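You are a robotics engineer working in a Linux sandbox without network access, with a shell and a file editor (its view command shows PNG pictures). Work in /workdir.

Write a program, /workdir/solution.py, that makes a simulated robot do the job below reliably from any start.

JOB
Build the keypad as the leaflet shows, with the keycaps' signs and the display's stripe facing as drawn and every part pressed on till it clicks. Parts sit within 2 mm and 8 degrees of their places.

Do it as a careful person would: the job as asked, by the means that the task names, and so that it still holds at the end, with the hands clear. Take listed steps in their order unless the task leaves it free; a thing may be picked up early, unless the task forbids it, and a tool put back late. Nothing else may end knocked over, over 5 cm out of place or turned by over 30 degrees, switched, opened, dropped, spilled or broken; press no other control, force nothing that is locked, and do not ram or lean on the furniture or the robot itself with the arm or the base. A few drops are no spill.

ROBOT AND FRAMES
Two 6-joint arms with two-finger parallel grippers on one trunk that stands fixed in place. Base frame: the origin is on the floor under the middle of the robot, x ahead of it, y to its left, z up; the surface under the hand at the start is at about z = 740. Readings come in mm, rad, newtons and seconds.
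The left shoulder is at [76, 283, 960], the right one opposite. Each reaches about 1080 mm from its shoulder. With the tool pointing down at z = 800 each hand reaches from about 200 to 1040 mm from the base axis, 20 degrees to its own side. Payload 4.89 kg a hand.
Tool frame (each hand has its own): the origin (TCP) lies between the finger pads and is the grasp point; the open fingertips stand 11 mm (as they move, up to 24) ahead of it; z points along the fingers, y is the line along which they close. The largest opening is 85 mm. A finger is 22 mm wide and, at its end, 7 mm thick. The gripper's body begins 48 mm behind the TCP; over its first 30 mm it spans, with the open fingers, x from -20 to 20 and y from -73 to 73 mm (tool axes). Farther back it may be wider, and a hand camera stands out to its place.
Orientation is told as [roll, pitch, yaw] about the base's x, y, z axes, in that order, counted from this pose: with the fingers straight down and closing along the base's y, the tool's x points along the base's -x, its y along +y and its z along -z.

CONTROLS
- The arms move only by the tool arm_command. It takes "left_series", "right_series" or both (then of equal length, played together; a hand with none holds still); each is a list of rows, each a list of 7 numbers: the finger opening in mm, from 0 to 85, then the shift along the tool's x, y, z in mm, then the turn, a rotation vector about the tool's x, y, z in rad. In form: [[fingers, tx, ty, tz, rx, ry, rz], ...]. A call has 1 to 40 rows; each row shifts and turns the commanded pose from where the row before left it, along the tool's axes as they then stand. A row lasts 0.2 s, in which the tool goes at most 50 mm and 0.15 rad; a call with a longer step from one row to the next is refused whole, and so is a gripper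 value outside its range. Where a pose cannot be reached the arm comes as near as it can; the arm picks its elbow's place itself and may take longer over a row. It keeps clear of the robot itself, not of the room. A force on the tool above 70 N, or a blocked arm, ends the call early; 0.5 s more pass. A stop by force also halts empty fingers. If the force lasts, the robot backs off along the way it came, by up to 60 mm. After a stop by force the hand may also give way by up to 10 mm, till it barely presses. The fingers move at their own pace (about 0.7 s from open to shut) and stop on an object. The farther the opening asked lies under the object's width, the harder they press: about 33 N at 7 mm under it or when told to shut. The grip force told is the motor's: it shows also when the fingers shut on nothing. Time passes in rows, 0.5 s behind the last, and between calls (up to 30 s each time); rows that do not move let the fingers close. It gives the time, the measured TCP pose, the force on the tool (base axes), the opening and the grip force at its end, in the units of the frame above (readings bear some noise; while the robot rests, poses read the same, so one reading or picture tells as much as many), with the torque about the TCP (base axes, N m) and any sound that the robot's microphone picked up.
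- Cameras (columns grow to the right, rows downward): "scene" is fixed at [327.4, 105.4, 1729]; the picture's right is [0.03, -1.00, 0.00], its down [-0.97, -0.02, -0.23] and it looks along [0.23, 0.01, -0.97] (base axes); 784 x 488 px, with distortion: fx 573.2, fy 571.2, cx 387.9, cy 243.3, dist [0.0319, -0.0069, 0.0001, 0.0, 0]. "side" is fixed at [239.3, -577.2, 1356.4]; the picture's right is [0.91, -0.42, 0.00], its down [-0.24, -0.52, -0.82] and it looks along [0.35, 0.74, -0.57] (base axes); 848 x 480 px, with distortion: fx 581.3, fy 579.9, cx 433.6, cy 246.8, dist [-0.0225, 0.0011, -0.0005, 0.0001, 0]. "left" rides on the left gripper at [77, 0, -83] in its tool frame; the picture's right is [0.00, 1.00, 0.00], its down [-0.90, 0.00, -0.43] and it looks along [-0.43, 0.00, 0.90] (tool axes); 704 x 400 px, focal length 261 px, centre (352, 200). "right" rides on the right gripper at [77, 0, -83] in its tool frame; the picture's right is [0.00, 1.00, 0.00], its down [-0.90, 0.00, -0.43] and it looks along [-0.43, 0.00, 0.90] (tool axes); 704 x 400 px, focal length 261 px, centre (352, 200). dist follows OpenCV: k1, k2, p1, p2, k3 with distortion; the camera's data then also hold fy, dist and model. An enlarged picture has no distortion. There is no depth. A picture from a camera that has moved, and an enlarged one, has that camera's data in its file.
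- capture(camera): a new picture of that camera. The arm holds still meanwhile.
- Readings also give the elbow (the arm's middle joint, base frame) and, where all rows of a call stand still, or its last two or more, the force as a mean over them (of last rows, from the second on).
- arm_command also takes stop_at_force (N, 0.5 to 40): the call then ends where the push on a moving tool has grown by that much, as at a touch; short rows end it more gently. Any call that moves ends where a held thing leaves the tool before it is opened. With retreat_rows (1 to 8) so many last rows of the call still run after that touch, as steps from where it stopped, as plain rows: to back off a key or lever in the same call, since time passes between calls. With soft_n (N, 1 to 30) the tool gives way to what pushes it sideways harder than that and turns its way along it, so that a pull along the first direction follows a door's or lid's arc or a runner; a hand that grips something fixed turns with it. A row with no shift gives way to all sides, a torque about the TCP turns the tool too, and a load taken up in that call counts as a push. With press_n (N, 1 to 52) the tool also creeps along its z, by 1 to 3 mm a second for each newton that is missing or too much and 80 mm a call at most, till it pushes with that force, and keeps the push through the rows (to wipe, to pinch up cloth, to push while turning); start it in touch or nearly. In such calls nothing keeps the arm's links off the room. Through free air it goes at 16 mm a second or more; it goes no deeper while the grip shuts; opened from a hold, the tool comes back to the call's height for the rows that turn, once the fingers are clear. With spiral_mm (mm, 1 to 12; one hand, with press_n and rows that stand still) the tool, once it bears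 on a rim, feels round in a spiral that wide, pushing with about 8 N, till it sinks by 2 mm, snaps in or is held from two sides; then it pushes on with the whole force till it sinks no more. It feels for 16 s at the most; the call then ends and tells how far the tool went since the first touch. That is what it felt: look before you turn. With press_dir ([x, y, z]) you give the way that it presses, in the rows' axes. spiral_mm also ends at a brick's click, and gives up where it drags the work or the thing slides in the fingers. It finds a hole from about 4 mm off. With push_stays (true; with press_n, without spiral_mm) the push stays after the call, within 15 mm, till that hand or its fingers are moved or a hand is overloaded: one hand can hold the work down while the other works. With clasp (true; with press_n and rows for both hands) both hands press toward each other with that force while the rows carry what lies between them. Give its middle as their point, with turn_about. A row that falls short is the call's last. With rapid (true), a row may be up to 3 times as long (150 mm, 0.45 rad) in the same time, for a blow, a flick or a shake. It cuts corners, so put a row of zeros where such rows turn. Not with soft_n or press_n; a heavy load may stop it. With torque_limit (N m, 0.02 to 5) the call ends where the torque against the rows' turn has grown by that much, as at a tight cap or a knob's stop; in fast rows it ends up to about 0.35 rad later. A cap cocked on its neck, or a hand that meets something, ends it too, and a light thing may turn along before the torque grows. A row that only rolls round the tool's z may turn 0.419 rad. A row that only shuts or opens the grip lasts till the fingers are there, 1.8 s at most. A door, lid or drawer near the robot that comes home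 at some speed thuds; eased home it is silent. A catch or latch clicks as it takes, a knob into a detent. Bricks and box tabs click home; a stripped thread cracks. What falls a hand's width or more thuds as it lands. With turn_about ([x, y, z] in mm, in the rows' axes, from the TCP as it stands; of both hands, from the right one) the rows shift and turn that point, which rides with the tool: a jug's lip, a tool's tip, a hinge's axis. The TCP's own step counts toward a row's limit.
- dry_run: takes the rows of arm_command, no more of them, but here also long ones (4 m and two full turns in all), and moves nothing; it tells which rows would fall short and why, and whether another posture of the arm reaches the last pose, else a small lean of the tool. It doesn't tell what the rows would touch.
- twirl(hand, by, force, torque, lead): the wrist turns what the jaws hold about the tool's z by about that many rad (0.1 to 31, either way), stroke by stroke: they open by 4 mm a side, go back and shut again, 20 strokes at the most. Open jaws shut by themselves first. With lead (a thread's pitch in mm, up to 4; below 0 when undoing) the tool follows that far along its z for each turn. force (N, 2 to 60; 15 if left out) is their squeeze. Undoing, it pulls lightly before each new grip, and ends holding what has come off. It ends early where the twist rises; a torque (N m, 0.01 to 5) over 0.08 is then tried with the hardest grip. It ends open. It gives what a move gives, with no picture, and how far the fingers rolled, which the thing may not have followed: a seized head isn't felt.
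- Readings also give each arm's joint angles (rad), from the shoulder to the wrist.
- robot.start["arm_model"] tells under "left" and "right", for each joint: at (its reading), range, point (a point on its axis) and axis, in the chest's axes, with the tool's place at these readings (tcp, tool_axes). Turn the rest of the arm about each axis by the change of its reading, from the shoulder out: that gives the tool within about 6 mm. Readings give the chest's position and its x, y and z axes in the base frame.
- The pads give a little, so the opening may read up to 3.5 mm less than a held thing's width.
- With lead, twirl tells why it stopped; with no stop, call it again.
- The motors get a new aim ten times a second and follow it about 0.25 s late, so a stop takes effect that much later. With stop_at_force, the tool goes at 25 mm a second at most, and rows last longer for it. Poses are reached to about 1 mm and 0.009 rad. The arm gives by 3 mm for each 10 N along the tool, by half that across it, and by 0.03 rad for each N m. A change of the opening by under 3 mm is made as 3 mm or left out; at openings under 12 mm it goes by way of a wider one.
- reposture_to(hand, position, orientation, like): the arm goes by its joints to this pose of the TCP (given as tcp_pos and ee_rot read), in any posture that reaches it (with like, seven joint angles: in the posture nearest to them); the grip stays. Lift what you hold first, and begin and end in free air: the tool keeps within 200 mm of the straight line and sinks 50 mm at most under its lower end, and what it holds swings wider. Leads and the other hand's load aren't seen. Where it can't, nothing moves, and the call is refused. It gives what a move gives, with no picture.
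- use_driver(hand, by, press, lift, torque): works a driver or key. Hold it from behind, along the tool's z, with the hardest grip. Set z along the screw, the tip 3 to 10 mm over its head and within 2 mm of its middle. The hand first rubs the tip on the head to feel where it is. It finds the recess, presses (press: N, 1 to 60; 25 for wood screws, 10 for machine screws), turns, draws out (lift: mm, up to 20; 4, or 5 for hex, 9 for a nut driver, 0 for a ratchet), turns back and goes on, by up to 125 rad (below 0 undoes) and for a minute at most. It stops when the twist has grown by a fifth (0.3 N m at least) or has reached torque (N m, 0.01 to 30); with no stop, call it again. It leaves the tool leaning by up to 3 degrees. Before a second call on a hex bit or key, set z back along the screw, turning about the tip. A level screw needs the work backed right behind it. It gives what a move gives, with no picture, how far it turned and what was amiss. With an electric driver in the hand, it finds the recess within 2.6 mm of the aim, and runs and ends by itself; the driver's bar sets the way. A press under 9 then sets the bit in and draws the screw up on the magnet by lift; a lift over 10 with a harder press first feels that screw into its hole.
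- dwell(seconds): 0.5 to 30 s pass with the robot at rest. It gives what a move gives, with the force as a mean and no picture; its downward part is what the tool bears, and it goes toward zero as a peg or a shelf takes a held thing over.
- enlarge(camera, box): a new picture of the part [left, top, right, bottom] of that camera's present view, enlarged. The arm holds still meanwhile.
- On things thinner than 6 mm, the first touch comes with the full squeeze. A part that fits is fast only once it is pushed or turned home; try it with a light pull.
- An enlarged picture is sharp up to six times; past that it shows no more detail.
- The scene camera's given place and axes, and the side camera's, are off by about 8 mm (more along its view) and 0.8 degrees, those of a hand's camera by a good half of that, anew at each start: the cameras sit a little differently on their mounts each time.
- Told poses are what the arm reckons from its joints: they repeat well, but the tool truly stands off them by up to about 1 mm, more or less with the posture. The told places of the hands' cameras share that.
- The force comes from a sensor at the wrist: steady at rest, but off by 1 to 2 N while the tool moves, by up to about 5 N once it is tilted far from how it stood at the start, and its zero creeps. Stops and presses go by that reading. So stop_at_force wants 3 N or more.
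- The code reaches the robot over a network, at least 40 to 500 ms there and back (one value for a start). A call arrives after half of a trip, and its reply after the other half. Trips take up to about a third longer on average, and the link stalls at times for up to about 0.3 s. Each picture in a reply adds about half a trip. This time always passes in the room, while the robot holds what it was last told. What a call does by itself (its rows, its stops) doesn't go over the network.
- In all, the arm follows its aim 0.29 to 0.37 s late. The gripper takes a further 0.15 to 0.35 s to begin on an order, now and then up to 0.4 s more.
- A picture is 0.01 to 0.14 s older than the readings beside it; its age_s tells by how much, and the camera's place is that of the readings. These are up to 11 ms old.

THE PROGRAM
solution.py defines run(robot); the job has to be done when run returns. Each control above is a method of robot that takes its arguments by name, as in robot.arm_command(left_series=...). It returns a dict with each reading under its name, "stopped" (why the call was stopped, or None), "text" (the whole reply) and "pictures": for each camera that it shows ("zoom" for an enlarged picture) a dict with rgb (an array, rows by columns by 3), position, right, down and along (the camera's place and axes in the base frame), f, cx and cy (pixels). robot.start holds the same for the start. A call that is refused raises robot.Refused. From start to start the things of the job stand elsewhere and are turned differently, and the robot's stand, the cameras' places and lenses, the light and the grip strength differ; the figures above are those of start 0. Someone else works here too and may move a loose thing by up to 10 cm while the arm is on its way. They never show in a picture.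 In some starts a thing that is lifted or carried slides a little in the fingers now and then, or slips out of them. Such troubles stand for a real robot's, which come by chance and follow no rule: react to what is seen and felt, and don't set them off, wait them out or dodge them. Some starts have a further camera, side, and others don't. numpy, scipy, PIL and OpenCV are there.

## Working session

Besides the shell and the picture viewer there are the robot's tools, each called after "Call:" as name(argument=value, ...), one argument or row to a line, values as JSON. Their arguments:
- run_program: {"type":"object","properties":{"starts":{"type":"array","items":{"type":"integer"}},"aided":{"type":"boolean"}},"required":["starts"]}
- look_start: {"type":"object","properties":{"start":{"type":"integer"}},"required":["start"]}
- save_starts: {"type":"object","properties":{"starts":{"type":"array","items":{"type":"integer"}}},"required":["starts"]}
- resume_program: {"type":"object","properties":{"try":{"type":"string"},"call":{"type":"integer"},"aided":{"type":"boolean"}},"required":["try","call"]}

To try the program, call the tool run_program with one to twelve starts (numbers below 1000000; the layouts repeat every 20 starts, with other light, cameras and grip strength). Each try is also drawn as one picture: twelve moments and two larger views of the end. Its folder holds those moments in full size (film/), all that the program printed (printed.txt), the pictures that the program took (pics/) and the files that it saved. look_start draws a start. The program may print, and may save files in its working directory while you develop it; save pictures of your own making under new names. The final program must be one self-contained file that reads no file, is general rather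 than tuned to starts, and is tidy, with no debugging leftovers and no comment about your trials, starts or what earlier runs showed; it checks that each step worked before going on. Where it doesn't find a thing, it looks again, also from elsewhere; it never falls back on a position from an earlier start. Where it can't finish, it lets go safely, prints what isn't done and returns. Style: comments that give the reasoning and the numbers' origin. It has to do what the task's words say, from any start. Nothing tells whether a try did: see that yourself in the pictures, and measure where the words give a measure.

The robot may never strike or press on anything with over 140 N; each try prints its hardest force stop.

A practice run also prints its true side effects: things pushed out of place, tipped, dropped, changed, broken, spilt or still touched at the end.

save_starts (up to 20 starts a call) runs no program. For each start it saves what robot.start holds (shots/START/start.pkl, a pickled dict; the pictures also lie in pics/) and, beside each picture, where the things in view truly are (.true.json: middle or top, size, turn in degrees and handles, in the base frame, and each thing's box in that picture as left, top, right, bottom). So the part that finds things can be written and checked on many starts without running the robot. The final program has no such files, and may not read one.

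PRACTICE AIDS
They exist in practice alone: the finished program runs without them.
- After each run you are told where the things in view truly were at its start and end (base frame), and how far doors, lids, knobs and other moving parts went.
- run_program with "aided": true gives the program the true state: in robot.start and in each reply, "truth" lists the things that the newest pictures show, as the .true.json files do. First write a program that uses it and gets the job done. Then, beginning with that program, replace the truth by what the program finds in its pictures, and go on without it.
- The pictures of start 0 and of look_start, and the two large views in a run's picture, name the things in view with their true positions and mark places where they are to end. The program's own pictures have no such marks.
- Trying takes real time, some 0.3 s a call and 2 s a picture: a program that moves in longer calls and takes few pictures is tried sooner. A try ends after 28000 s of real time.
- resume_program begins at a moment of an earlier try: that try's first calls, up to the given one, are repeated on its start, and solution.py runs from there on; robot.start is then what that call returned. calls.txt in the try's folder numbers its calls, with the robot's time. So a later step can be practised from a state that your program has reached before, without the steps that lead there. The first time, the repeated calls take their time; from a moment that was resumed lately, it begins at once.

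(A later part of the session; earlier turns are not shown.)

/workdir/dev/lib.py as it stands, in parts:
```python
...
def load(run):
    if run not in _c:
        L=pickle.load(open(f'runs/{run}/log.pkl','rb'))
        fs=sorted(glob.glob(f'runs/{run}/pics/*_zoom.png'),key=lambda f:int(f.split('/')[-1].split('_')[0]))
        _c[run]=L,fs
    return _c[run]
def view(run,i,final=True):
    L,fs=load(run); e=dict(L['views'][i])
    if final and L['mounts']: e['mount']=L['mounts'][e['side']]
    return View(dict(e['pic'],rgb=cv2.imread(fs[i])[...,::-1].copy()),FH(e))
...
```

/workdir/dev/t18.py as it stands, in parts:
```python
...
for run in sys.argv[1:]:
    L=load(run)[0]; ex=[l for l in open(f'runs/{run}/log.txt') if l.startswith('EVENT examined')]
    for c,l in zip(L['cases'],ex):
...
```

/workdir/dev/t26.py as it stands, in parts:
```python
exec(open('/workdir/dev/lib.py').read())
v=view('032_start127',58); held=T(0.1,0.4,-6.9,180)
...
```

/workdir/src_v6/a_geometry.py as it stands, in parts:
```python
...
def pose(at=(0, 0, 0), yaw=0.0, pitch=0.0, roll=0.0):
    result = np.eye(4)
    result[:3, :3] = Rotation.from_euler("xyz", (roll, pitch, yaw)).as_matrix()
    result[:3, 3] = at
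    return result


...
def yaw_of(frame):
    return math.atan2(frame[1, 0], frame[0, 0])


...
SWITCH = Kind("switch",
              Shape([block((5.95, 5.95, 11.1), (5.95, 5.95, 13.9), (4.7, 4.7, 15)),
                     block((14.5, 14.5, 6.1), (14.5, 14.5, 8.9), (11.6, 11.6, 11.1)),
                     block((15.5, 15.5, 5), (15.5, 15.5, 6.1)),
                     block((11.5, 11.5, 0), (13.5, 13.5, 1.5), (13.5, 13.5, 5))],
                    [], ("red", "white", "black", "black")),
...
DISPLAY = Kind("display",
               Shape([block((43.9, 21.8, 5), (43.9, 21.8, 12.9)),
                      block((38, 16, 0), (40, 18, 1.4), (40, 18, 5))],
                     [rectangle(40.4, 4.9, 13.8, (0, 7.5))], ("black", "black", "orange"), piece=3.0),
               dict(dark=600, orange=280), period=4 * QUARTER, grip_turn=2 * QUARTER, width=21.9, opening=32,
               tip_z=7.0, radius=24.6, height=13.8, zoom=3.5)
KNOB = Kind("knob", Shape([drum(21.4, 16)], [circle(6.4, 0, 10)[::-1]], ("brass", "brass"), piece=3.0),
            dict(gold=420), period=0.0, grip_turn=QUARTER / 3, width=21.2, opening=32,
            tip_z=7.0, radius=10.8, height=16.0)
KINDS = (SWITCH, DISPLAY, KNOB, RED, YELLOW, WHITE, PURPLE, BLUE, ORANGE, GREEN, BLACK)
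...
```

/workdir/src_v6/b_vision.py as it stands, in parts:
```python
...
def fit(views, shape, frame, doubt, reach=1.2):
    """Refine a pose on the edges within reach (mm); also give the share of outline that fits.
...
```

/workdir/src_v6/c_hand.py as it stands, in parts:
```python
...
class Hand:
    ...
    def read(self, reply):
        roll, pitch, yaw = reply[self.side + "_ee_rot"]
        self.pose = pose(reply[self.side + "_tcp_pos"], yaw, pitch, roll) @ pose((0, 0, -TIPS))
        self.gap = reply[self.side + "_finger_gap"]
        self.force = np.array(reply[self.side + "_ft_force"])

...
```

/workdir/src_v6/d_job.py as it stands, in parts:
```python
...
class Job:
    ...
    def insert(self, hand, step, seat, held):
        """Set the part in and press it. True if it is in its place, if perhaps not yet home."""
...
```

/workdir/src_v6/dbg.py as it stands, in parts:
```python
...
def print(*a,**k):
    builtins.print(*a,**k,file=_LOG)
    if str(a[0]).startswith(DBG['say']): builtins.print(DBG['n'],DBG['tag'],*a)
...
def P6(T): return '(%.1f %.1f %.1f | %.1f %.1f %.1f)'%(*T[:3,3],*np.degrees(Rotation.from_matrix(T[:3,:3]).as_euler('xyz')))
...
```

```bash
cd /workdir && cp -r src src_v6 && grep -h -E "^held" runs/032_start127/log.txt | head -40; grep -c "on rim" runs/032_*/log.txt; grep -h -A12 "on rim" runs/032_*/log.txt | head -120
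```

```text
held (0.1 0.0 -5.4 | 0.2 -0.1 0.1) (0.1 -0.2 -5.4 | 0.2 -0.1 0.1) 0.8
held (0.3 0.0 -5.5 | 0.3 -0.0 90.3) (0.3 0.1 -5.5 | 0.3 -0.0 90.3) 0.98
held (-0.1 0.0 -6.0 | 0.1 0.0 89.9) (-0.3 0.1 -6.0 | 0.1 0.0 89.9) 0.87
held (-0.2 0.0 -6.0 | 0.1 -0.2 89.9) (-0.5 0.2 -6.0 | 0.1 -0.2 89.9) 0.93
held (-0.0 0.0 -5.5 | 0.1 0.0 -0.1) (-0.2 0.1 -5.5 | 0.1 0.0 -0.1) 0.89
held (-0.1 0.0 -6.1 | -0.1 -0.2 90.1) (-0.4 0.1 -6.1 | -0.1 -0.2 90.1) 0.91
held (0.1 0.0 -5.8 | 0.0 -0.3 89.7) (0.1 0.1 -5.8 | 0.0 -0.3 89.7) 0.78
held (0.5 0.0 -5.4 | 0.1 -0.0 0.3) (0.3 0.1 -5.4 | 0.1 -0.0 0.3) 0.8
held (0.1 0.0 -6.9 | -0.2 0.2 180.0) (0.1 0.4 -6.9 | -0.2 0.2 180.0) 0.6
held (-0.6 0.0 -6.8 | -0.3 -0.1 -179.8) (-0.3 0.4 -6.8 | -0.3 -0.1 -179.8) 0.56
held (-0.1 0.0 -6.7 | -0.1 -0.3 -179.5) (0.0 0.5 -6.7 | -0.1 -0.3 -179.5) 0.58
held (0.3 0.0 -6.8 | -0.0 -0.3 -179.9) (0.3 0.2 -6.8 | -0.0 -0.3 -179.9) 0.6
held (0.0 0.0 -6.9 | 0.1 -0.1 180.0) (0.0 0.2 -6.9 | 0.1 -0.1 180.0) 0.57
held (0.3 0.0 -6.5 | -0.2 -0.0 179.6) (0.0 -0.0 -6.5 | -0.2 -0.0 179.6) 0.84
held (-0.3 0.0 -5.5 | 0.1 0.2 0.2) (-0.5 -0.3 -5.5 | 0.1 0.2 0.2) 1.0
held (0.1 0.0 -5.6 | -0.1 0.3 90.0) (-0.6 -0.8 -5.6 | -0.1 0.3 90.0) 0.22
held (-0.4 0.0 -5.1 | -0.0 -0.1 -89.8) (-0.5 -0.2 -5.1 | -0.0 -0.1 -89.8) 1.0
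held (-0.4 0.0 -5.7 | -0.0 -0.1 90.2) (-0.4 -0.2 -5.7 | -0.0 -0.1 90.2) 0.98
held (0.1 0.0 -5.4 | 0.0 0.0 -0.0) (-0.1 -0.2 -5.4 | -0.0 0.0 -0.0) 1.0
held (0.0 0.0 -5.1 | 0.2 -0.1 -0.1) (-0.2 -0.2 -5.1 | 0.2 -0.1 -0.1) 1.0
held (-0.1 0.0 -5.3 | 0.0 0.0 89.6) (-0.5 -0.2 -5.3 | 0.0 0.0 89.6) 1.0
held (-0.1 0.0 -5.5 | 0.0 0.1 -179.9) (-0.3 -0.2 -5.5 | 0.0 0.1 -179.9) 1.0
held (-1.0 0.0 -6.0 | 0.3 -0.2 90.3) (-0.7 -0.2 -6.0 | 0.3 -0.2 90.3) 1.0
held (-0.6 0.0 -6.6 | -0.3 -0.3 -60.3) (-0.9 -0.3 -6.6 | -0.3 -0.3 -60.3) 0.95
held (0.2 0.0 -6.5 | -0.1 -0.1 30.0) (-0.0 -0.1 -6.5 | -0.1 -0.1 30.0) 0.95
runs/032_start110/log.txt:4
runs/032_start111/log.txt:2
runs/032_start112/log.txt:1
runs/032_start113/log.txt:8
runs/032_start114/log.txt:3
runs/032_start115/log.txt:1
runs/032_start116/log.txt:2
runs/032_start117/log.txt:4
runs/032_start118/log.txt:5
runs/032_start119/log.txt:4
runs/032_start127/log.txt:5
runs/032_start128/log.txt:4
on rim (-0.0 -0.1 3.8 | -0.1 0.1 0.3)
   #75 r 1 (536.8 -74.9 763.3 | 0.0 0.0 88.3) gap 14.4 F [-0.8  0.   0. ]   
   #76 r 1 (536.8 -74.9 762.9 | -0.1 0.0 88.3) gap 14.4 F [-0.8 -0.1  2.8]   
   #77 r 1 (536.8 -74.9 762.9 | -0.1 0.0 88.3) gap 14.4 F [-0.6 -0.3  3. ]   
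   #78 r 1 (536.8 -74.9 762.9 | -0.1 0.0 88.2) gap 14.4 F [-1.9 -0.7  7.5]   
   #79 r 1 (536.8 -74.8 762.8 | -0.1 0.0 88.2) gap 14.4 F [-2.6 -1.  10.1]   
   #80 r 1 (536.7 -74.9 762.4 | -0.3 -0.1 88.3) gap 14.4 F [-1.6  0.2 14.2]   
   #81 r 1 (536.7 -74.9 762.4 | -0.3 -0.1 88.3) gap 14.4 F [-2.  -0.3 16.8]   
   #82 r 1 (536.5 -75.1 761.4 | -0.3 -0.1 88.3) gap 14.4 F [-2.9 -0.8 18.9]   HEARD snap
   #83 r 1 (536.5 -75.1 761.5 | -0.2 0.0 88.3) gap 14.4 F [-0.7 -0.1  3.2]   
pressed (0.1 0.0 0.5 | -0.1 0.2 0.3) 0
   #84 r 1 (536.6 -75.0 760.5 | -0.2 0.0 88.3) gap 18.2 F [0.2 0.2 0.3]   
   #85 r 1 (536.4 -75.2 790.6 | -0.2 0.0 88.3) gap 18.2 F [0.  0.1 0. ]   
--
on rim (-0.1 -0.0 3.9 | 0.0 -0.1 0.1)
   #151 l 1 (510.3 -47.4 763.1 | 0.0 0.0 -92.2) gap 14.4 F [-1.4 -0.7  0.1]   
   #152 l 1 (510.3 -47.6 762.4 | 0.0 0.0 -92.2) gap 14.4 F [-1.8 -0.2  3.4]   
   #153 l 1 (510.3 -47.6 762.4 | 0.0 0.0 -92.2) gap 14.4 F [-1.8 -0.3  3.4]   
   #154 l 1 (510.3 -47.6 762.4 | 0.0 0.0 -92.2) gap 14.4 F [-2.8  0.6  6.7]   
   #155 l 1 (510.3 -47.6 762.3 | 0.0 0.0 -92.2) gap 14.4 F [-3.2  1.   8.9]   
   #156 l 1 (510.4 -47.6 762.3 | 0.1 0.1 -92.2) gap 14.4 F [-2.   3.5 13.4]   
   #157 l 1 (510.3 -47.7 762.2 | 0.3 -0.1 -92.2) gap 14.4 F [-1.6  2.2 17.1]   
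   #158 l 1 (509.9 -47.2 761.2 | 0.2 0.0 -92.2) gap 14.4 F [-1.9  2.3 16.8]   HEARD snap
   #159 l 1 (509.9 -47.2 761.3 | 0.2 0.0 -92.2) gap 14.4 F [-1.3 -0.8  1.9]   
pressed (-0.5 0.5 0.7 | 0.0 -0.3 0.1) 0
   #160 l 1 (510.0 -47.3 760.5 | 0.2 0.0 -92.2) gap 18.2 F [-1.  -0.6  0.6]   
   #161 l 1 (509.7 -47.0 789.9 | 0.2 0.0 -92.2) gap 18.2 F [-0.1  0.3  0.2]   
--
on rim (-0.1 0.2 3.5 | -0.1 0.4 0.0)
   #203 l 1 (507.8 -102.0 763.9 | -0.2 0.2 -92.4) gap 14.4 F [-0.2 -0.3  0.2]   
   #204 l 1 (507.7 -101.6 762.9 | -0.2 0.2 -92.4) gap 14.4 F [-0.6  0.1  2.5]   
   #205 l 1 (507.7 -101.6 762.9 | -0.2 0.2 -92.4) gap 14.4 F [-0.7  0.1  2.9]   
   #206 l 1 (507.7 -101.7 762.8 | -0.2 0.2 -92.4) gap 14.4 F [-1.3  0.6  5.2]   
   #207 l 1 (507.8 -101.7 762.8 | -0.1 0.2 -92.5) gap 14.4 F [-2.1  1.6  9.3]   
   #208 l 1 (507.8 -101.8 762.7 | -0.0 0.1 -92.5) gap 14.4 F [-1.7  0.6 13. ]   
   #209 l 1 (507.8 -101.8 762.7 | -0.0 0.1 -92.5) gap 14.4 F [-2.3  1.1 15.2]   
   #210 l 1 (507.7 -101.7 761.6 | -0.0 0.1 -92.5) gap 14.4 F [-2.7  2.9 18.3]   HEARD snap
   #211 l 1 (507.7 -101.7 761.6 | -0.0 0.1 -92.5) gap 14.4 F [-0.1  0.9  1.1]   
pressed (-0.3 -0.1 0.3 | -0.2 0.2 -0.1) 0
   #212 l 1 (507.7 -101.7 761.6 | -0.0 0.1 -92.5) gap 18.2 F [0.4 0.7 0.5]   
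   #213 l 1 (507.4 -101.5 789.3 | -0.0 0.1 -92.5) gap 18.2 F [-0.7  0.  -0.9]   
--
on rim (-0.2 0.6 3.4 | 0.0 -0.1 -0.3)
   #257 r 1 (574.9 -89.8 766.2 | -0.3 -0.1 88.1) gap 22.0 F [1.9 1.6 1.9]   
   #258 r 1 (574.9 -89.7 763.9 | -0.1 0.0 88.2) gap 22.0 F [0.1 0.2 2.3]   
   #259 r 1 (574.9 -89.7 763.9 | -0.1 0.0 88.2) gap 22.0 F [-0.1  0.1  2.9]   
   #260 r 1 (574.9 -89.7 763.9 | -0.1 0.0 88.2) gap 22.0 F [-1.4 -0.6  7.8]   
   #261 r 1 (574.9 -89.8 763.8 | -0.2 -0.1 88.2) gap 22.0 F [-0.5  0.6  9.6]   
   #262 r 1 (574.9 -89.8 763.7 | -0.3 -0.1 88.2) gap 22.0 F [-1.5  0.  14.2]   
   #263 r 1 (574.9 -89.8 763.7 | -0.3 -0.1 88.2) gap 22.0 F [-2.  -0.2 16.5]   
   #264 r 1 (574.8 -89.7 762.9 | -0.4 0.0 88.2) gap 22.0 F [-1.3 -2.  18.8]   HEARD snap
   #265 r 1 (574.8 -89.8 762.9 | -0.4 0.0 88.3) gap 22.0 F [1.7 2.5 2.5]   
pressed (-0.2 0.5 0.4 | 0.3 -0.1 0.2) 0
   #266 r 1 (574.0 -90.2 761.9 | -0.4 0.0 88.3) gap 25.8 F [-0.2 -0.2  0.5]   
   #267 r 1 (573.7 -90.3 790.6 | -0.5 0.0 88.3) gap 25.8 F [-0.2 -0.3  0.3]   
--
on rim (-0.2 0.0 3.6 | -0.0 0.3 0.2)
   #75 r 1 (542.0 6.5 762.8 | 0.1 0.3 91.4) gap 14.5 F [-0.4  0.3  0.8]   
   #76 r 1 (542.0 6.5 762.7 | 0.1 0.3 91.4) gap 14.5 F [-0.4  0.   0.7]   
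   #77 r 1 (542.0 6.6 762.4 | 0.0 0.3 91.4) gap 14.5 F [-0.5 -0.1  2.5]   
   #78 r 1 (542.0 6.6 762.3 | -0.0 0.2 91.4) gap 14.5 F [-1.7 -1.1  7.2]   
   #79 r 1 (542.0 6.6 762.3 | -0.0 0.2 91.4) gap 14.5 F [-2.3 -1.5  9.7]   
   #80 r 1 (542.1 6.6 762.0 | -0.2 0.2 91.4) gap 14.5 F [ 0.4 -0.7 13.3]   
   #81 r 1 (541.9 6.4 760.9 | -0.1 0.0 91.4) gap 14.5 F [-2.1 -0.6 15.2]   HEARD snap
   #82 r 1 (541.9 6.4 760.9 | 0.0 0.0 91.4) gap 14.5 F [-0.2 -0.6  2.8]   
pressed (-0.1 0.3 0.2 | -0.1 -0.0 0.2) 0
   #83 r 1 (541.8 6.5 760.1 | 0.0 0.0 91.4) gap 18.5 F [-0.4  0.   0.4]   
   #84 r 1 (541.8 6.3 790.6 | -0.2 -0.1 91.4) gap 18.5 F [-0.3  0.1  0.1]   
===== switch 3
--
on rim (0.3 0.2 3.7 | 0.3 0.0 0.4)
   #146 l 1 (513.3 32.9 762.2 | -0.2 0.2 -88.6) gap 14.5 F [-1.6  2.1  1.3]   
   #147 l 1 (513.2 33.0 761.8 | -0.1 0.0 -88.6) gap 14.5 F [-0.2  0.   3.1]   
   #148 l 1 (513.2 33.0 761.8 | -0.1 0.0 -88.6) gap 14.5 F [-0.2  0.1  3.9]   
   #149 l 1 (513.2 33.0 761.7 | -0.1 0.0 -88.6) gap 14.5 F [-0.9  0.8  6.9]   
   #150 l 1 (513.2 33.0 761.7 | -0.1 0.0 -88.6) gap 14.5 F [-1.7  1.1  9.5]   
   #151 l 1 (513.2 33.0 761.6 | -0.1 0.0 -88.6) gap 14.5 F [-2.6  1.8 14.6]   
   #152 l 1 (513.2 33.0 761.5 | 0.1 -0.1 -88.6) gap 14.5 F [-1.4  0.9 18.1]   
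   #153 l 1 (513.0 33.1 760.4 | -0.0 -0.1 -88.5) gap 14.5 F [-1.9  1.4 19.3]   HEARD snap
   #154 l 1 (513.0 33.1 760.4 | 0.3 -0.2 -88.5) gap 14.5 F [-0.1  0.5  3.2]   
pressed (-0.0 0.3 0.4 | 0.1 -0.4 0.4) 0
   #155 l 1 (513.5 32.6 759.9 | 0.3 -0.2 -88.5) gap 18.2 F [ 1.1 -0.2  0.4]   
   #156 l 1 (513.6 32.7 790.6 | 0.3 -0.3 -88.5) gap 18.5 F [ 0.8 -0.1 -0.4]   
--
on rim (0.1 -0.1 3.6 | -0.1 0.3 0.0)
   #175 l 1 (618.0 -3.2 763.0 | -0.3 0.0 -80.4) gap 14.4 F [0.  0.6 0.2]   
   #176 l 1 (617.9 -3.3 761.9 | -0.3 0.0 -80.4) gap 14.4 F [-0.4  0.7  2.6]   
   #177 l 1 (617.9 -3.3 761.9 | -0.3 0.0 -80.4) gap 14.4 F [-0.3  0.7  3.1]   
   #178 l 1 (617.9 -3.3 761.9 | -0.3 0.0 -80.4) gap 14.4 F [-1.4  1.2  7.3]   
   #179 l 1 (617.9 -3.3 761.8 | -0.1 -0.2 -80.4) gap 14.4 F [0.7 0.  9.2]   
   #180 l 1 (617.9 -3.3 761.7 | -0.2 0.0 -80.3) gap 14.4 F [-2.8  2.2 13.7]   
   #181 l 1 (618.0 -3.5 761.7 | -0.1 -0.2 -80.4) gap 14.4 F [-1.1  0.9 15.4]   
   #182 l 1 (617.8 -3.3 760.6 | -0.1 -0.1 -80.4) gap 14.4 F [-2.   1.1 17.2]   HEARD snap
   #183 l 1 (617.8 -3.4 760.6 | -0.1 -0.1 -80.4) gap 14.4 F [0.2 0.2 0.9]   
pressed (-0.1 -0.2 0.2 | -0.2 0.1 0.0) 0
   #184 l 1 (617.8 -3.4 760.6 | -0.1 -0.1 -80.4) gap 18.5 F [-0.2  0.4  0.4]   
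   #185 l 1 (617.3 -3.1 789.6 | -0.1 -0.2 -80.4) gap 18.5 F [ 0.2  0.9 -0.2]   
--
on rim (0.2 -0.1 3.7 | 0.1 -0.1 0.2)
   #57 r 1 (584.0 129.0 764.7 | -0.0 -0.2 94.6) gap 14.3 F [-0.7 -0.9  4.8]   
   #58 r 1 (584.0 128.9 764.7 | -0.0 -0.2 94.6) gap 14.3 F [-1.2 -1.5  6.6]   
   #59 r 1 (584.0 128.9 764.7 | 0.0 -0.2 94.7) gap 14.3 F [-2.5 -2.4 10.6]   
   #60 r 1 (583.6 128.5 761.4 | -0.1 -0.3 94.6) gap 14.3 F [0.1 0.8 8.8]   HEARD snap
   #61 r 1 (583.6 128.4 761.4 | -0.4 -0.3 94.6) gap 14.3 F [0.2 0.3 1.1]   
   #62 r 1 (583.6 128.4 761.4 | -0.5 -0.3 94.6) gap 14.3 F [-0.3 -0.1  0.7]   
pressed (0.5 0.3 0.5 | -0.1 0.5 0.2) 0
   #63 r 1 (583.6 128.4 761.4 | -0.4 -0.3 94.4) gap 18.0 F [-1.   0.   0.4]   
   #64 r 1 (584.0 128.5 789.8 | -0.4 -0.3 94.4) gap 18.4 F [-0.1 -0.7 -0.2]   
===== switch 2
   #65 r 12 (687.5 -78.1 809.3 | 0.1 -0.4 -0.1) gap 25.2 F [-0.1  0.2  0. ]   
   #66 view 22
--
on rim (-0.0 -0.1 4.3 | 0.0 0.3 -0.3)
   #79 r 1 (586.7 102.4 764.4 | -0.4 0.1 94.0) gap 14.3 F [-1.1 -1.5  4.6]   
   #80 r 1 (586.7 102.4 764.4 | -0.4 0.0 94.0) gap 14.3 F [-1.5 -1.7  6.6]   
   #81 r 1 (586.7 102.3 764.3 | -0.4 0.0 94.0) gap 14.3 F [-2.2 -2.8 10.8]   
   #82 r 1 (586.2 101.8 760.6 | -0.4 0.2 94.0) gap 14.3 F [-1.9 -0.5  7. ]   HEARD snap
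   #83 r 1 (586.1 101.9 760.6 | -0.3 0.1 94.0) gap 14.3 F [0.4 0.1 0.5]   
   #84 r 1 (586.1 101.9 760.6 | -0.3 0.1 94.0) gap 14.3 F [0.1 0.1 0. ]   
pressed (-0.5 0.3 0.5 | 0.0 0.3 -0.2) 0
```

```bash
cd /workdir && ls runs | sed 's/_start.*//' | uniq -c | tail -12; grep -H "EVENT spiral" runs/0{29,30,31,32}_*/log.txt; grep -h -B14 -A12 "EVENT spiral" runs/0{29,30,31,32}_*/log.txt | head -90
```

```text
      1 021
      2 022
      4 023
      4 024
      4 025
      1 026
      3 027
     10 028
      1 029
      1 030
      1 031
     12 032
runs/032_start118/log.txt:EVENT spiral (-0.6 0.3 2.8 | 0.4 0.0 -0.2)
runs/032_start127/log.txt:EVENT spiral (-0.7 -0.2 5.0 | 0.0 -0.2 0.2)
runs/032_start127/log.txt:EVENT spiral (0.0 0.7 4.9 | -0.3 -0.3 -0.1)
   #184 view 42
held (-0.6 0.0 -5.4 | 0.1 0.0 -0.1) (-1.4 0.3 -5.4 | 0.1 0.0 -0.1) 0.82
   #185 view 43
case (611.6 -25.8 759.6 | 0.0 0.0 -88.6) (611.8 -25.8 759.6 | 0.0 0.0 -88.5) 1.0 100
   #186 l 1 (575.4 -14.3 766.9 | 0.2 0.0 -88.6) gap 14.5 F [0.6 0.8 0.9] {'stop_at_force': 6}  
   #187 l 7 (575.5 -13.8 765.2 | 0.2 0.0 -88.6) gap 14.5 F [0.4 0.3 1. ] {'stop_at_force': 6} stopped in row 4 (left hand): the force on the tool changed by as much as was asked; the comman 
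touch (-0.9 0.4 5.2 | 0.3 0.0 -0.2)
on rim (-0.9 0.4 5.2 | 0.3 0.0 -0.2)
   #188 l 1 (575.4 -14.0 763.6 | 0.2 0.2 -88.6) gap 14.5 F [-0.3  4.1  2.8]   
   #189 l 1 (575.4 -14.1 762.8 | 0.2 0.0 -88.6) gap 14.5 F [0.3 1.3 3.9]   
   #190 l 1 (575.4 -14.1 762.7 | 0.2 0.0 -88.6) gap 14.5 F [-1.   2.1  8.2]   
   #191 l 1 (575.5 -14.1 762.7 | 0.2 -0.2 -88.6) gap 14.5 F [-1.8 -0.3 10.2]   
   #192 l 1 (575.4 -14.1 762.6 | 0.4 -0.3 -88.6) gap 14.5 F [-0.3 -0.2 13.8]   
   #193 l 1 (575.4 -14.1 762.8 | 0.3 0.0 -88.6) gap 14.5 F [0.7 3.3 1.8]   
EVENT spiral (-0.6 0.3 2.8 | 0.4 0.0 -0.2)
   #194 l 3 (573.2 -13.8 763.2 | 1.1 -0.3 -88.8) gap 14.5 F [-3.7  1.   1.6] {'press_n': 10, 'spiral_mm': 2.5} stopped in row 3 (left hand): it sank and bears again, or is held from two sides; the commanded 
pressed (-0.9 -1.9 3.2 | 1.2 -0.3 -0.4) -1
EVENT not inside 3.2049092523919853
EVENT put down (400.0 100.0 740.0 | 0.0 0.0 -90.0) 5.6 5.4
   #195 l 2 (574.4 -14.2 789.7 | 1.4 -0.4 -88.8) gap 14.5 F [0.2 0.5 0.9]   
   #196 l 9 (400.9 100.6 788.4 | 1.3 -0.2 -89.9) gap 14.5 F [0.2 0.2 1.4]   
   #197 l 1 (400.5 100.5 769.2 | 0.3 0.0 -89.9) gap 14.5 F [0.3 1.1 1.1]   
   #198 l 5 (401.0 100.4 750.3 | 0.3 0.0 -89.9) gap 14.5 F [-0.2  0.9  1.5] {'stop_at_force': 6}  
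   #199 l 7 (400.9 100.6 746.4 | 0.3 0.0 -89.9) gap 14.5 F [1.  0.5 1.6] {'stop_at_force': 6} stopped in row 6 (left hand): the force on the tool changed by as much as was asked; the comman 
set at (400.9 101.2 741.0 | 0.4 0.0 -90.0) 0.9883526910873766
   #200 l 1 (400.8 100.6 746.4 | 0.3 0.0 -89.9) gap 26.4 F [0.8 0.6 1.1]   
   #201 l 1 (401.0 100.4 790.4 | 0.4 -0.1 -89.8) gap 26.4 F [0.  0.7 0.1]   
--
   #208 l 4 (330.1 209.9 771.9 | -0.3 -0.2 -13.0) gap 14.4 F [ 0.3  0.3 -0.2] {'stop_at_force': 6}  
   #209 view 50
held (0.1 0.0 -5.8 | 0.0 -0.3 89.7) (0.1 0.1 -5.8 | 0.0 -0.3 89.7) 0.78
   #210 view 51
case (335.5 172.1 759.8 | 0.0 0.0 166.7) (335.4 171.4 759.8 | 0.0 0.0 166.8) 0.97 94
   #211 l 1 (329.7 209.0 767.8 | -0.2 -0.1 -13.0) gap 14.4 F [-0.2  0.  -0.2] {'stop_at_force': 6}  
   #212 l 1 (329.8 209.0 767.9 | -0.3 -0.1 -13.0) gap 14.4 F [0.4 0.1 0. ]   
   #213 l 7 (330.2 208.6 765.7 | -0.3 -0.1 -13.0) gap 14.4 F [0.4 0.2 0.6] {'stop_at_force': 6} stopped in row 5 (left hand): the force on the tool changed by as much as was asked; the comman 
touch (-0.9 -0.1 5.1 | -0.1 -0.0 -0.1)
on rim (-0.9 -0.1 5.1 | -0.1 -0.0 -0.1)
   #214 l 1 (330.2 208.6 765.7 | -0.3 -0.1 -13.1) gap 14.4 F [-0.3  0.8  5.9]   
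   #215 l 1 (330.3 208.6 765.7 | -0.3 0.0 -13.1) gap 14.4 F [-1.3  1.4  9.2]   
   #216 l 1 (330.4 208.7 765.6 | -0.4 0.0 -12.7) gap 14.4 F [-1.6 -2.2 14.3]   
   #217 l 1 (330.4 208.8 765.6 | -0.1 0.0 -12.7) gap 14.4 F [0.4 0.4 0.2]   
EVENT spiral (-0.7 -0.2 5.0 | 0.0 -0.2 0.2)
   #218 l 3 (328.1 212.1 761.7 | 0.1 -0.3 -12.1) gap 14.4 F [-2.2  1.7  5.1] {'press_n': 10, 'spiral_mm': 2.5} stopped in row 3 (left hand): it sank and bears again, or is held from two sides; the commanded 
   #219 l 1 (328.1 212.0 761.7 | 0.1 -0.4 -12.1) gap 14.4 F [-1.4  1.   5.1]   
   #220 l 1 (328.1 212.0 761.6 | 0.1 -0.4 -12.1) gap 14.4 F [-2.1  1.   8.6]   
   #221 l 1 (328.1 212.0 761.5 | 0.1 -0.4 -12.1) gap 14.4 F [-3.3  1.6 14.3]   
   #222 l 1 (327.5 212.2 760.3 | 0.1 -0.5 -12.1) gap 14.4 F [-2.8  1.1 17. ]   HEARD snap
   #223 l 1 (327.6 212.2 760.3 | 0.1 -0.4 -12.1) gap 14.4 F [-0.5  0.4 -0.4]   
pressed (2.1 3.3 -0.3 | -0.4 -0.4 0.8) 0
   #224 l 1 (327.7 212.2 760.3 | -0.1 -0.9 -12.1) gap 18.3 F [ 0.4  0.1 -0.8]   
   #225 l 1 (327.5 212.1 789.9 | 0.0 -0.7 -12.1) gap 18.3 F [-0.3 -0.2 -1. ]   
===== switch 8
   #226 l 8 (662.4 324.9 808.7 | 0.0 0.2 -0.1) gap 25.7 F [ 0.5 -0.1 -0.7]   
   #227 view 52
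--
   #414 l 10 (325.0 142.6 789.0 | 0.2 0.0 -12.2) gap 21.8 F [ 0.3 -0.3 -0.6]   
   #415 l 4 (324.2 142.9 771.8 | 0.2 0.0 -12.2) gap 21.8 F [ 0.3 -0.1 -0.4] {'stop_at_force': 6}  
   #416 view 103
held (0.3 0.0 -6.5 | -0.2 -0.0 179.6) (0.0 -0.0 -6.5 | -0.2 -0.0 179.6) 0.84
   #417 view 104
case (332.6 173.4 759.8 | 0.0 0.0 167.3) (331.9 174.5 759.8 | 0.0 0.0 167.5) 0.86 64
   #418 l 1 (324.9 143.9 767.8 | 0.2 0.0 -12.2) gap 21.8 F [-0.2  0.2 -0.1] {'stop_at_force': 6}  
   #419 l 7 (324.8 143.7 766.6 | 0.2 0.0 -12.2) gap 21.8 F [ 0.5 -0.2  0.3] {'stop_at_force': 6} stopped in row 3 (left hand): the force on the tool changed by as much as was asked; the comman 
touch (0.2 0.7 5.3 | -0.3 -0.0 -0.1)
on rim (0.2 0.7 5.3 | -0.3 -0.0 -0.1)
   #420 l 1 (324.8 143.7 766.5 | 0.2 0.2 -12.2) gap 21.8 F [-0.4  1.1  5.2]   
   #421 l 1 (324.9 143.6 766.4 | 0.1 0.3 -12.2) gap 21.8 F [-0.7  1.3  8.3]   
   #422 l 1 (325.0 143.7 766.2 | 0.1 0.3 -12.2) gap 21.8 F [-1.6  2.3 13.8]   
   #423 l 1 (325.0 143.7 766.2 | 0.1 0.3 -12.2) gap 21.8 F [ 0.6  0.2 -0.1]   
EVENT spiral (0.0 0.7 4.9 | -0.3 -0.3 -0.1)
   #424 l 3 (325.8 141.5 762.8 | 0.0 -0.4 -11.9) gap 21.8 F [-0.6 -2.1  1.1] {'press_n': 10, 'spiral_mm': 2.5} stopped in row 3 (left hand): it sank and bears again, or is held from two sides; the commanded 
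   #425 l 1 (326.0 141.4 762.6 | 0.1 -0.5 -11.9) gap 21.8 F [-0.8 -0.7  4.9]   
   #426 l 1 (326.1 141.4 762.5 | 0.0 -0.5 -11.9) gap 21.8 F [-2.1  0.7  8.6]   
   #427 l 1 (326.2 141.4 762.4 | 0.1 -0.6 -11.9) gap 21.8 F [-0.8 -0.5 13.1]   
   #428 l 1 (325.7 141.4 761.5 | -0.0 -0.7 -11.9) gap 21.8 F [-3.1  0.2 14.1]   HEARD snap
   #429 l 1 (325.7 141.4 761.5 | -0.0 -0.7 -11.9) gap 21.8 F [-0.6 -0.4 -0.2]   
pressed (-1.2 2.7 0.2 | -0.2 0.7 0.2) 0
   #430 l 1 (325.7 141.4 761.5 | -0.0 -0.7 -11.9) gap 25.0 F [-0.1 -0.2 -0.6]   
   #431 l 1 (325.4 141.7 789.8 | 0.0 -0.8 -11.9) gap 25.4 F [ 0.1 -0.3 -1.5]   
===== red keycap
   #432 l 8 (430.3 400.2 1000.4 | -0.1 0.0 0.2) gap 25.4 F [-0.5  0.  -1.2]   
   #433 r 6 (531.6 -298.9 809.3 | -0.0 -0.4 -0.2) gap 28.1 F [ 1.5 -0.2  0. ]   grep: runs/030_*/log.txt: No such file or directory
grep: runs/031_*/log.txt: No such file or directory
grep: runs/030_*/log.txt: No such file or directory
grep: runs/031_*/log.txt: No such file or directory
```

```bash
cd /workdir && cat > dev/t27.py <<'E'
import sys,re
sys.path.insert(0,'/workdir/dev')
from lib import *
run='032_start127'
L,fs=load(run)
lines=open(f'runs/{run}/log.txt').read().split('\n')
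tag=''
def parse(s):
    v=[float(x) for x in s.replace('|','').split()]
    return pose(v[:3],*np.radians(v[3:][::-1]))
import glob
for run in [r.split('/')[-1] for r in sorted(glob.glob('runs/032_*'))]:
  lines=open(f'runs/{run}/log.txt').read().split('\n')
  for l in lines:
    if l.startswith('====='): tag=l[6:]
    m=re.match(r'\s+#\d+ view (\d+)',l)
    if m: vi=int(m.group(1))
    if l.startswith('held'):
        held=parse(re.findall(r'\(([^)]*)\)',l)[0])
        kind=SWITCH if 'switch' in tag else KNOB if 'knob' in tag else next(k for k in KINDS if k.name==tag)
        if kind is KNOB: continue
        v=view(run,vi); r=v.hand_pose@held
        f0,s0=fit([v],kind.shape,r,(1.5,1.5,0,0,0,0))
        f1,s1=fit([v],kind.shape,r,(1.5,1.5,0,0,0,0.03))
        f2,s2=fit([v],kind.shape,r,(1.5,1.5,0,0.03,0.03,0.03))
        if kind is DISPLAY or s0<0.72 or abs(yaw_of(inverse(r)@f1))>0.015:
            print(run[-3:],tag[:9],vi,round(s0,2),round(s1,2),P6(inverse(r)@f1),round(s2,2),P6(inverse(r)@f2))
E
python3 dev/t27.py
```

```text
110 display 50 0.78 0.96 (0.4 0.2 0.0 | 0.0 0.0 0.6) 1.0 (0.5 0.1 -0.0 | -0.4 0.5 0.7)
110 green key 78 1.0 1.0 (0.3 -0.1 0.0 | 0.0 0.0 1.0) 1.0 (0.3 -0.1 0.0 | -0.6 -0.0 0.4)
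111 switch 1 16 0.83 0.85 (-0.1 0.2 -0.0 | 0.0 0.0 1.0) 0.84 (-0.5 0.0 -0.0 | -0.7 2.2 0.6)
111 display 48 0.94 1.0 (-0.3 -0.1 0.0 | 0.0 0.0 0.5) 1.0 (-0.3 -0.1 0.0 | 0.2 0.3 0.5)
112 switch 6 36 0.87 0.87 (-0.1 -0.1 0.0 | 0.0 0.0 -1.4) 0.89 (-0.2 0.3 -0.0 | 2.0 0.4 -1.2)
112 display 117 0.9 0.9 (-0.1 0.0 0.0 | 0.0 0.0 -0.0) 1.0 (-0.1 -0.1 0.0 | -0.3 -0.3 -0.1)
113 switch 1 20 0.84 0.82 (0.8 -0.2 -0.0 | 0.0 0.0 -1.0) 0.87 (0.7 0.1 0.0 | 1.8 0.6 -0.7)
113 switch 2 24 0.8 0.91 (-0.3 0.9 0.0 | 0.0 0.0 -1.5) 0.84 (-0.5 1.0 0.0 | 0.5 1.3 -1.0)
113 switch 6 40 0.84 0.88 (-0.2 0.4 -0.0 | 0.0 0.0 0.9) 0.86 (-0.3 0.6 0.0 | 1.6 0.6 0.2)
113 display 52 0.9 0.9 (-0.1 0.2 0.0 | 0.0 0.0 0.0) 0.88 (-0.1 0.3 0.0 | 0.5 0.1 0.0)
113 red keyca 56 0.94 0.94 (-0.1 -0.2 -0.0 | 0.0 0.0 0.9) 0.94 (-0.1 -0.2 -0.0 | -0.2 -0.0 0.8)
114 display 48 1.0 1.0 (0.2 0.1 0.0 | 0.0 0.0 0.1) 1.0 (0.2 0.1 0.0 | 0.0 0.1 0.1)
115 switch 5 35 0.74 0.89 (0.2 0.1 0.0 | 0.0 0.0 1.1) 0.93 (-0.3 -0.4 -0.0 | -2.4 2.4 -0.5)
115 display 51 0.96 0.96 (0.0 0.1 0.0 | 0.0 0.0 -0.0) 0.98 (0.0 0.2 0.0 | 0.3 0.3 -0.0)
116 switch 1 16 0.93 0.91 (-0.2 -0.1 0.0 | 0.0 0.0 0.9) 0.93 (-0.4 -0.4 0.0 | -1.6 1.3 -0.4)
116 display 48 0.92 0.94 (0.1 0.3 0.0 | 0.0 0.0 -0.1) 0.94 (0.1 0.2 0.0 | -0.4 0.1 -0.1)
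117 display 57 0.93 0.93 (0.1 0.0 0.0 | -0.0 0.0 0.0) 1.0 (0.0 -0.1 0.0 | -0.6 -0.6 -0.0)
118 switch 2 20 0.84 0.91 (0.5 -0.4 -0.0 | 0.0 0.0 1.2) 0.91 (0.5 -0.4 -0.0 | -0.2 -0.0 1.1)
118 display 73 0.82 0.96 (0.0 0.5 0.0 | 0.0 0.0 0.5) 1.0 (0.0 0.4 0.0 | -0.5 0.4 0.6)
119 switch 7 40 0.83 0.8 (-0.2 0.1 0.0 | 0.0 0.0 -0.9) 0.86 (-0.4 0.2 0.0 | 0.4 1.5 -0.1)
119 display 48 0.92 0.96 (-0.1 -0.1 0.0 | 0.0 0.0 -0.3) 1.0 (-0.1 -0.2 0.0 | -0.3 0.6 -0.3)
127 switch 2 22 0.98 0.95 (0.1 -0.1 0.0 | 0.0 0.0 -1.0) 0.93 (0.2 0.4 0.0 | 2.4 -0.4 -0.7)
127 display 58 0.6 0.88 (-0.0 -0.0 0.0 | 0.0 0.0 -1.1) 1.0 (-0.0 0.0 0.0 | 0.1 0.8 -1.1)
127 display 67 0.56 0.9 (-0.2 -0.0 0.0 | 0.0 0.0 -1.1) 1.0 (-0.3 -0.0 0.0 | 0.1 0.6 -1.1)
127 display 76 0.58 0.94 (-0.3 0.0 0.0 | 0.0 0.0 -1.7) 1.0 (-0.3 -0.0 0.0 | -0.4 0.4 -1.6)
127 display 85 0.6 0.94 (0.0 0.0 0.0 | 0.0 0.0 -0.8) 0.94 (0.0 0.0 0.0 | -0.1 0.6 -0.8)
127 display 94 0.62 0.9 (-0.0 0.0 0.0 | 0.0 0.0 -0.8) 1.0 (-0.1 0.0 0.0 | -0.1 0.4 -0.8)
127 display 103 0.88 0.9 (0.1 0.0 -0.0 | 0.0 0.0 -0.5) 0.96 (0.2 -0.0 0.0 | -0.3 0.8 -0.4)
127 yellow ke 111 0.26 0.59 (0.3 1.4 0.0 | 0.0 0.0 7.8) 0.67 (-1.2 1.7 0.0 | 1.2 12.0 0.3)
127 orange ke 144 1.0 1.0 (-0.2 0.5 -0.0 | 0.0 0.0 0.9) 1.0 (-0.2 0.4 -0.0 | -0.2 -0.3 1.1)
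128 switch 7 70 0.89 0.89 (0.3 -0.2 0.0 | 0.0 0.0 1.2) 0.89 (-0.1 -0.3 0.0 | -0.5 1.7 0.9)
128 display 78 1.0 1.0 (-0.4 0.3 0.0 | 0.0 0.0 0.2) 0.98 (-0.4 0.3 -0.0 | 0.0 0.1 0.2)
128 red keyca 82 1.0 1.0 (0.0 0.2 0.0 | 0.0 0.0 1.0) 1.0 (0.0 0.1 0.0 | -0.5 0.2 0.6)
```

```bash
cd /workdir && cat > dev/t28.py <<'E'
import re,glob,numpy as np,collections
D=collections.defaultdict(list)
for run in sorted(glob.glob('runs/032_*')+glob.glob('runs/02[3-7]_*')):
    try: lines=open(f'{run}/log.txt').read().split('\n')
    except: continue
    cur=None
    for i,l in enumerate(lines):
        if l.startswith('====='): tag=l[6:]; k='switch' if 'switch' in tag else 'knob' if 'knob' in tag else 'display' if 'display' in tag else 'cap'
        if l.startswith('touch'):
            v=[float(x) for x in re.findall(r'\(([^)]*)\)',l)[0].replace('|','').split()]
            zt=float(re.findall(r'\(([^)]*)\)',lines[i-1])[0].split()[2])
            cur=dict(touch=v[2],off=v[2]-zt,seq=[],xy=v[:2])
        elif cur and l.startswith('   #'):
            z=float(re.findall(r'\(([^)]*)\)',l)[0].split()[2]); F=float(re.findall(r'F \[([^\]]*)\]',l)[0].split()[2])
            cur['seq'].append((z+cur['off'],F,'snap' in l))
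        elif cur and l.startswith('pressed'):
            s=cur['seq']; n=next((j for j,e in enumerate(s) if e[2]),None)
            pre=[e for e in s[:n] if e[1]>7]
            if n is not None and pre: D[k].append((cur['touch'],pre[-1][0],pre[-1][1],s[n][0]))
            cur=None
for k,v in D.items():
    v=np.array(v); print(k,len(v)); print(np.percentile(v,[0,5,50,95,100],axis=0).round(1))
E
python3 dev/t28.py
```

```text
Traceback (most recent call last):
  File "/workdir/dev/t28.py", line 14, in <module>
    z=float(re.findall(r'\(([^)]*)\)',l)[0].split()[2]); F=float(re.findall(r'F \[([^\]]*)\]',l)[0].split()[2])
            ~~~~~~~~~~~~~~~~~~~~~~~~~~~~^^^
IndexError: list index out of range
```

```bash
cd /workdir && sed -i "s/elif cur and l.startswith('   #'):/elif cur and l.startswith('   #') and 'gap' in l:/" dev/t28.py && python3 dev/t28.py
```

```text
switch 207
[[ 1.2  0.6  7.7 -0.3]
 [ 1.4  1.  13.4  0. ]
 [ 1.8  1.4 16.5  0.4]
 [ 4.1  1.8 18.5  0.8]
 [ 5.1  4.2 19.3  1.3]]
display 26
[[ 1.2  0.8 12.8 -0.2]
 [ 1.5  1.  13.   0.1]
 [ 1.9  1.4 15.5  0.3]
 [ 5.1  1.7 17.3  0.7]
 [ 5.4  1.8 17.6  1. ]]
cap 216
[[ 0.4 -0.2  8.8 -1. ]
 [ 0.7  0.4 11.6 -0.6]
 [ 1.   0.7 14.7 -0.3]
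 [ 1.4  1.1 16.5  0.1]
 [ 2.1  1.8 17.7  1.1]]
knob 42
[[ 0.3 -0.3 12.1 -2.5]
 [ 0.5 -0.1 13.6 -1. ]
 [ 0.8  0.4 15.2 -0.6]
 [ 7.3  1.1 16.3  0.2]
 [ 7.8  1.6 17.5  0.4]]
```

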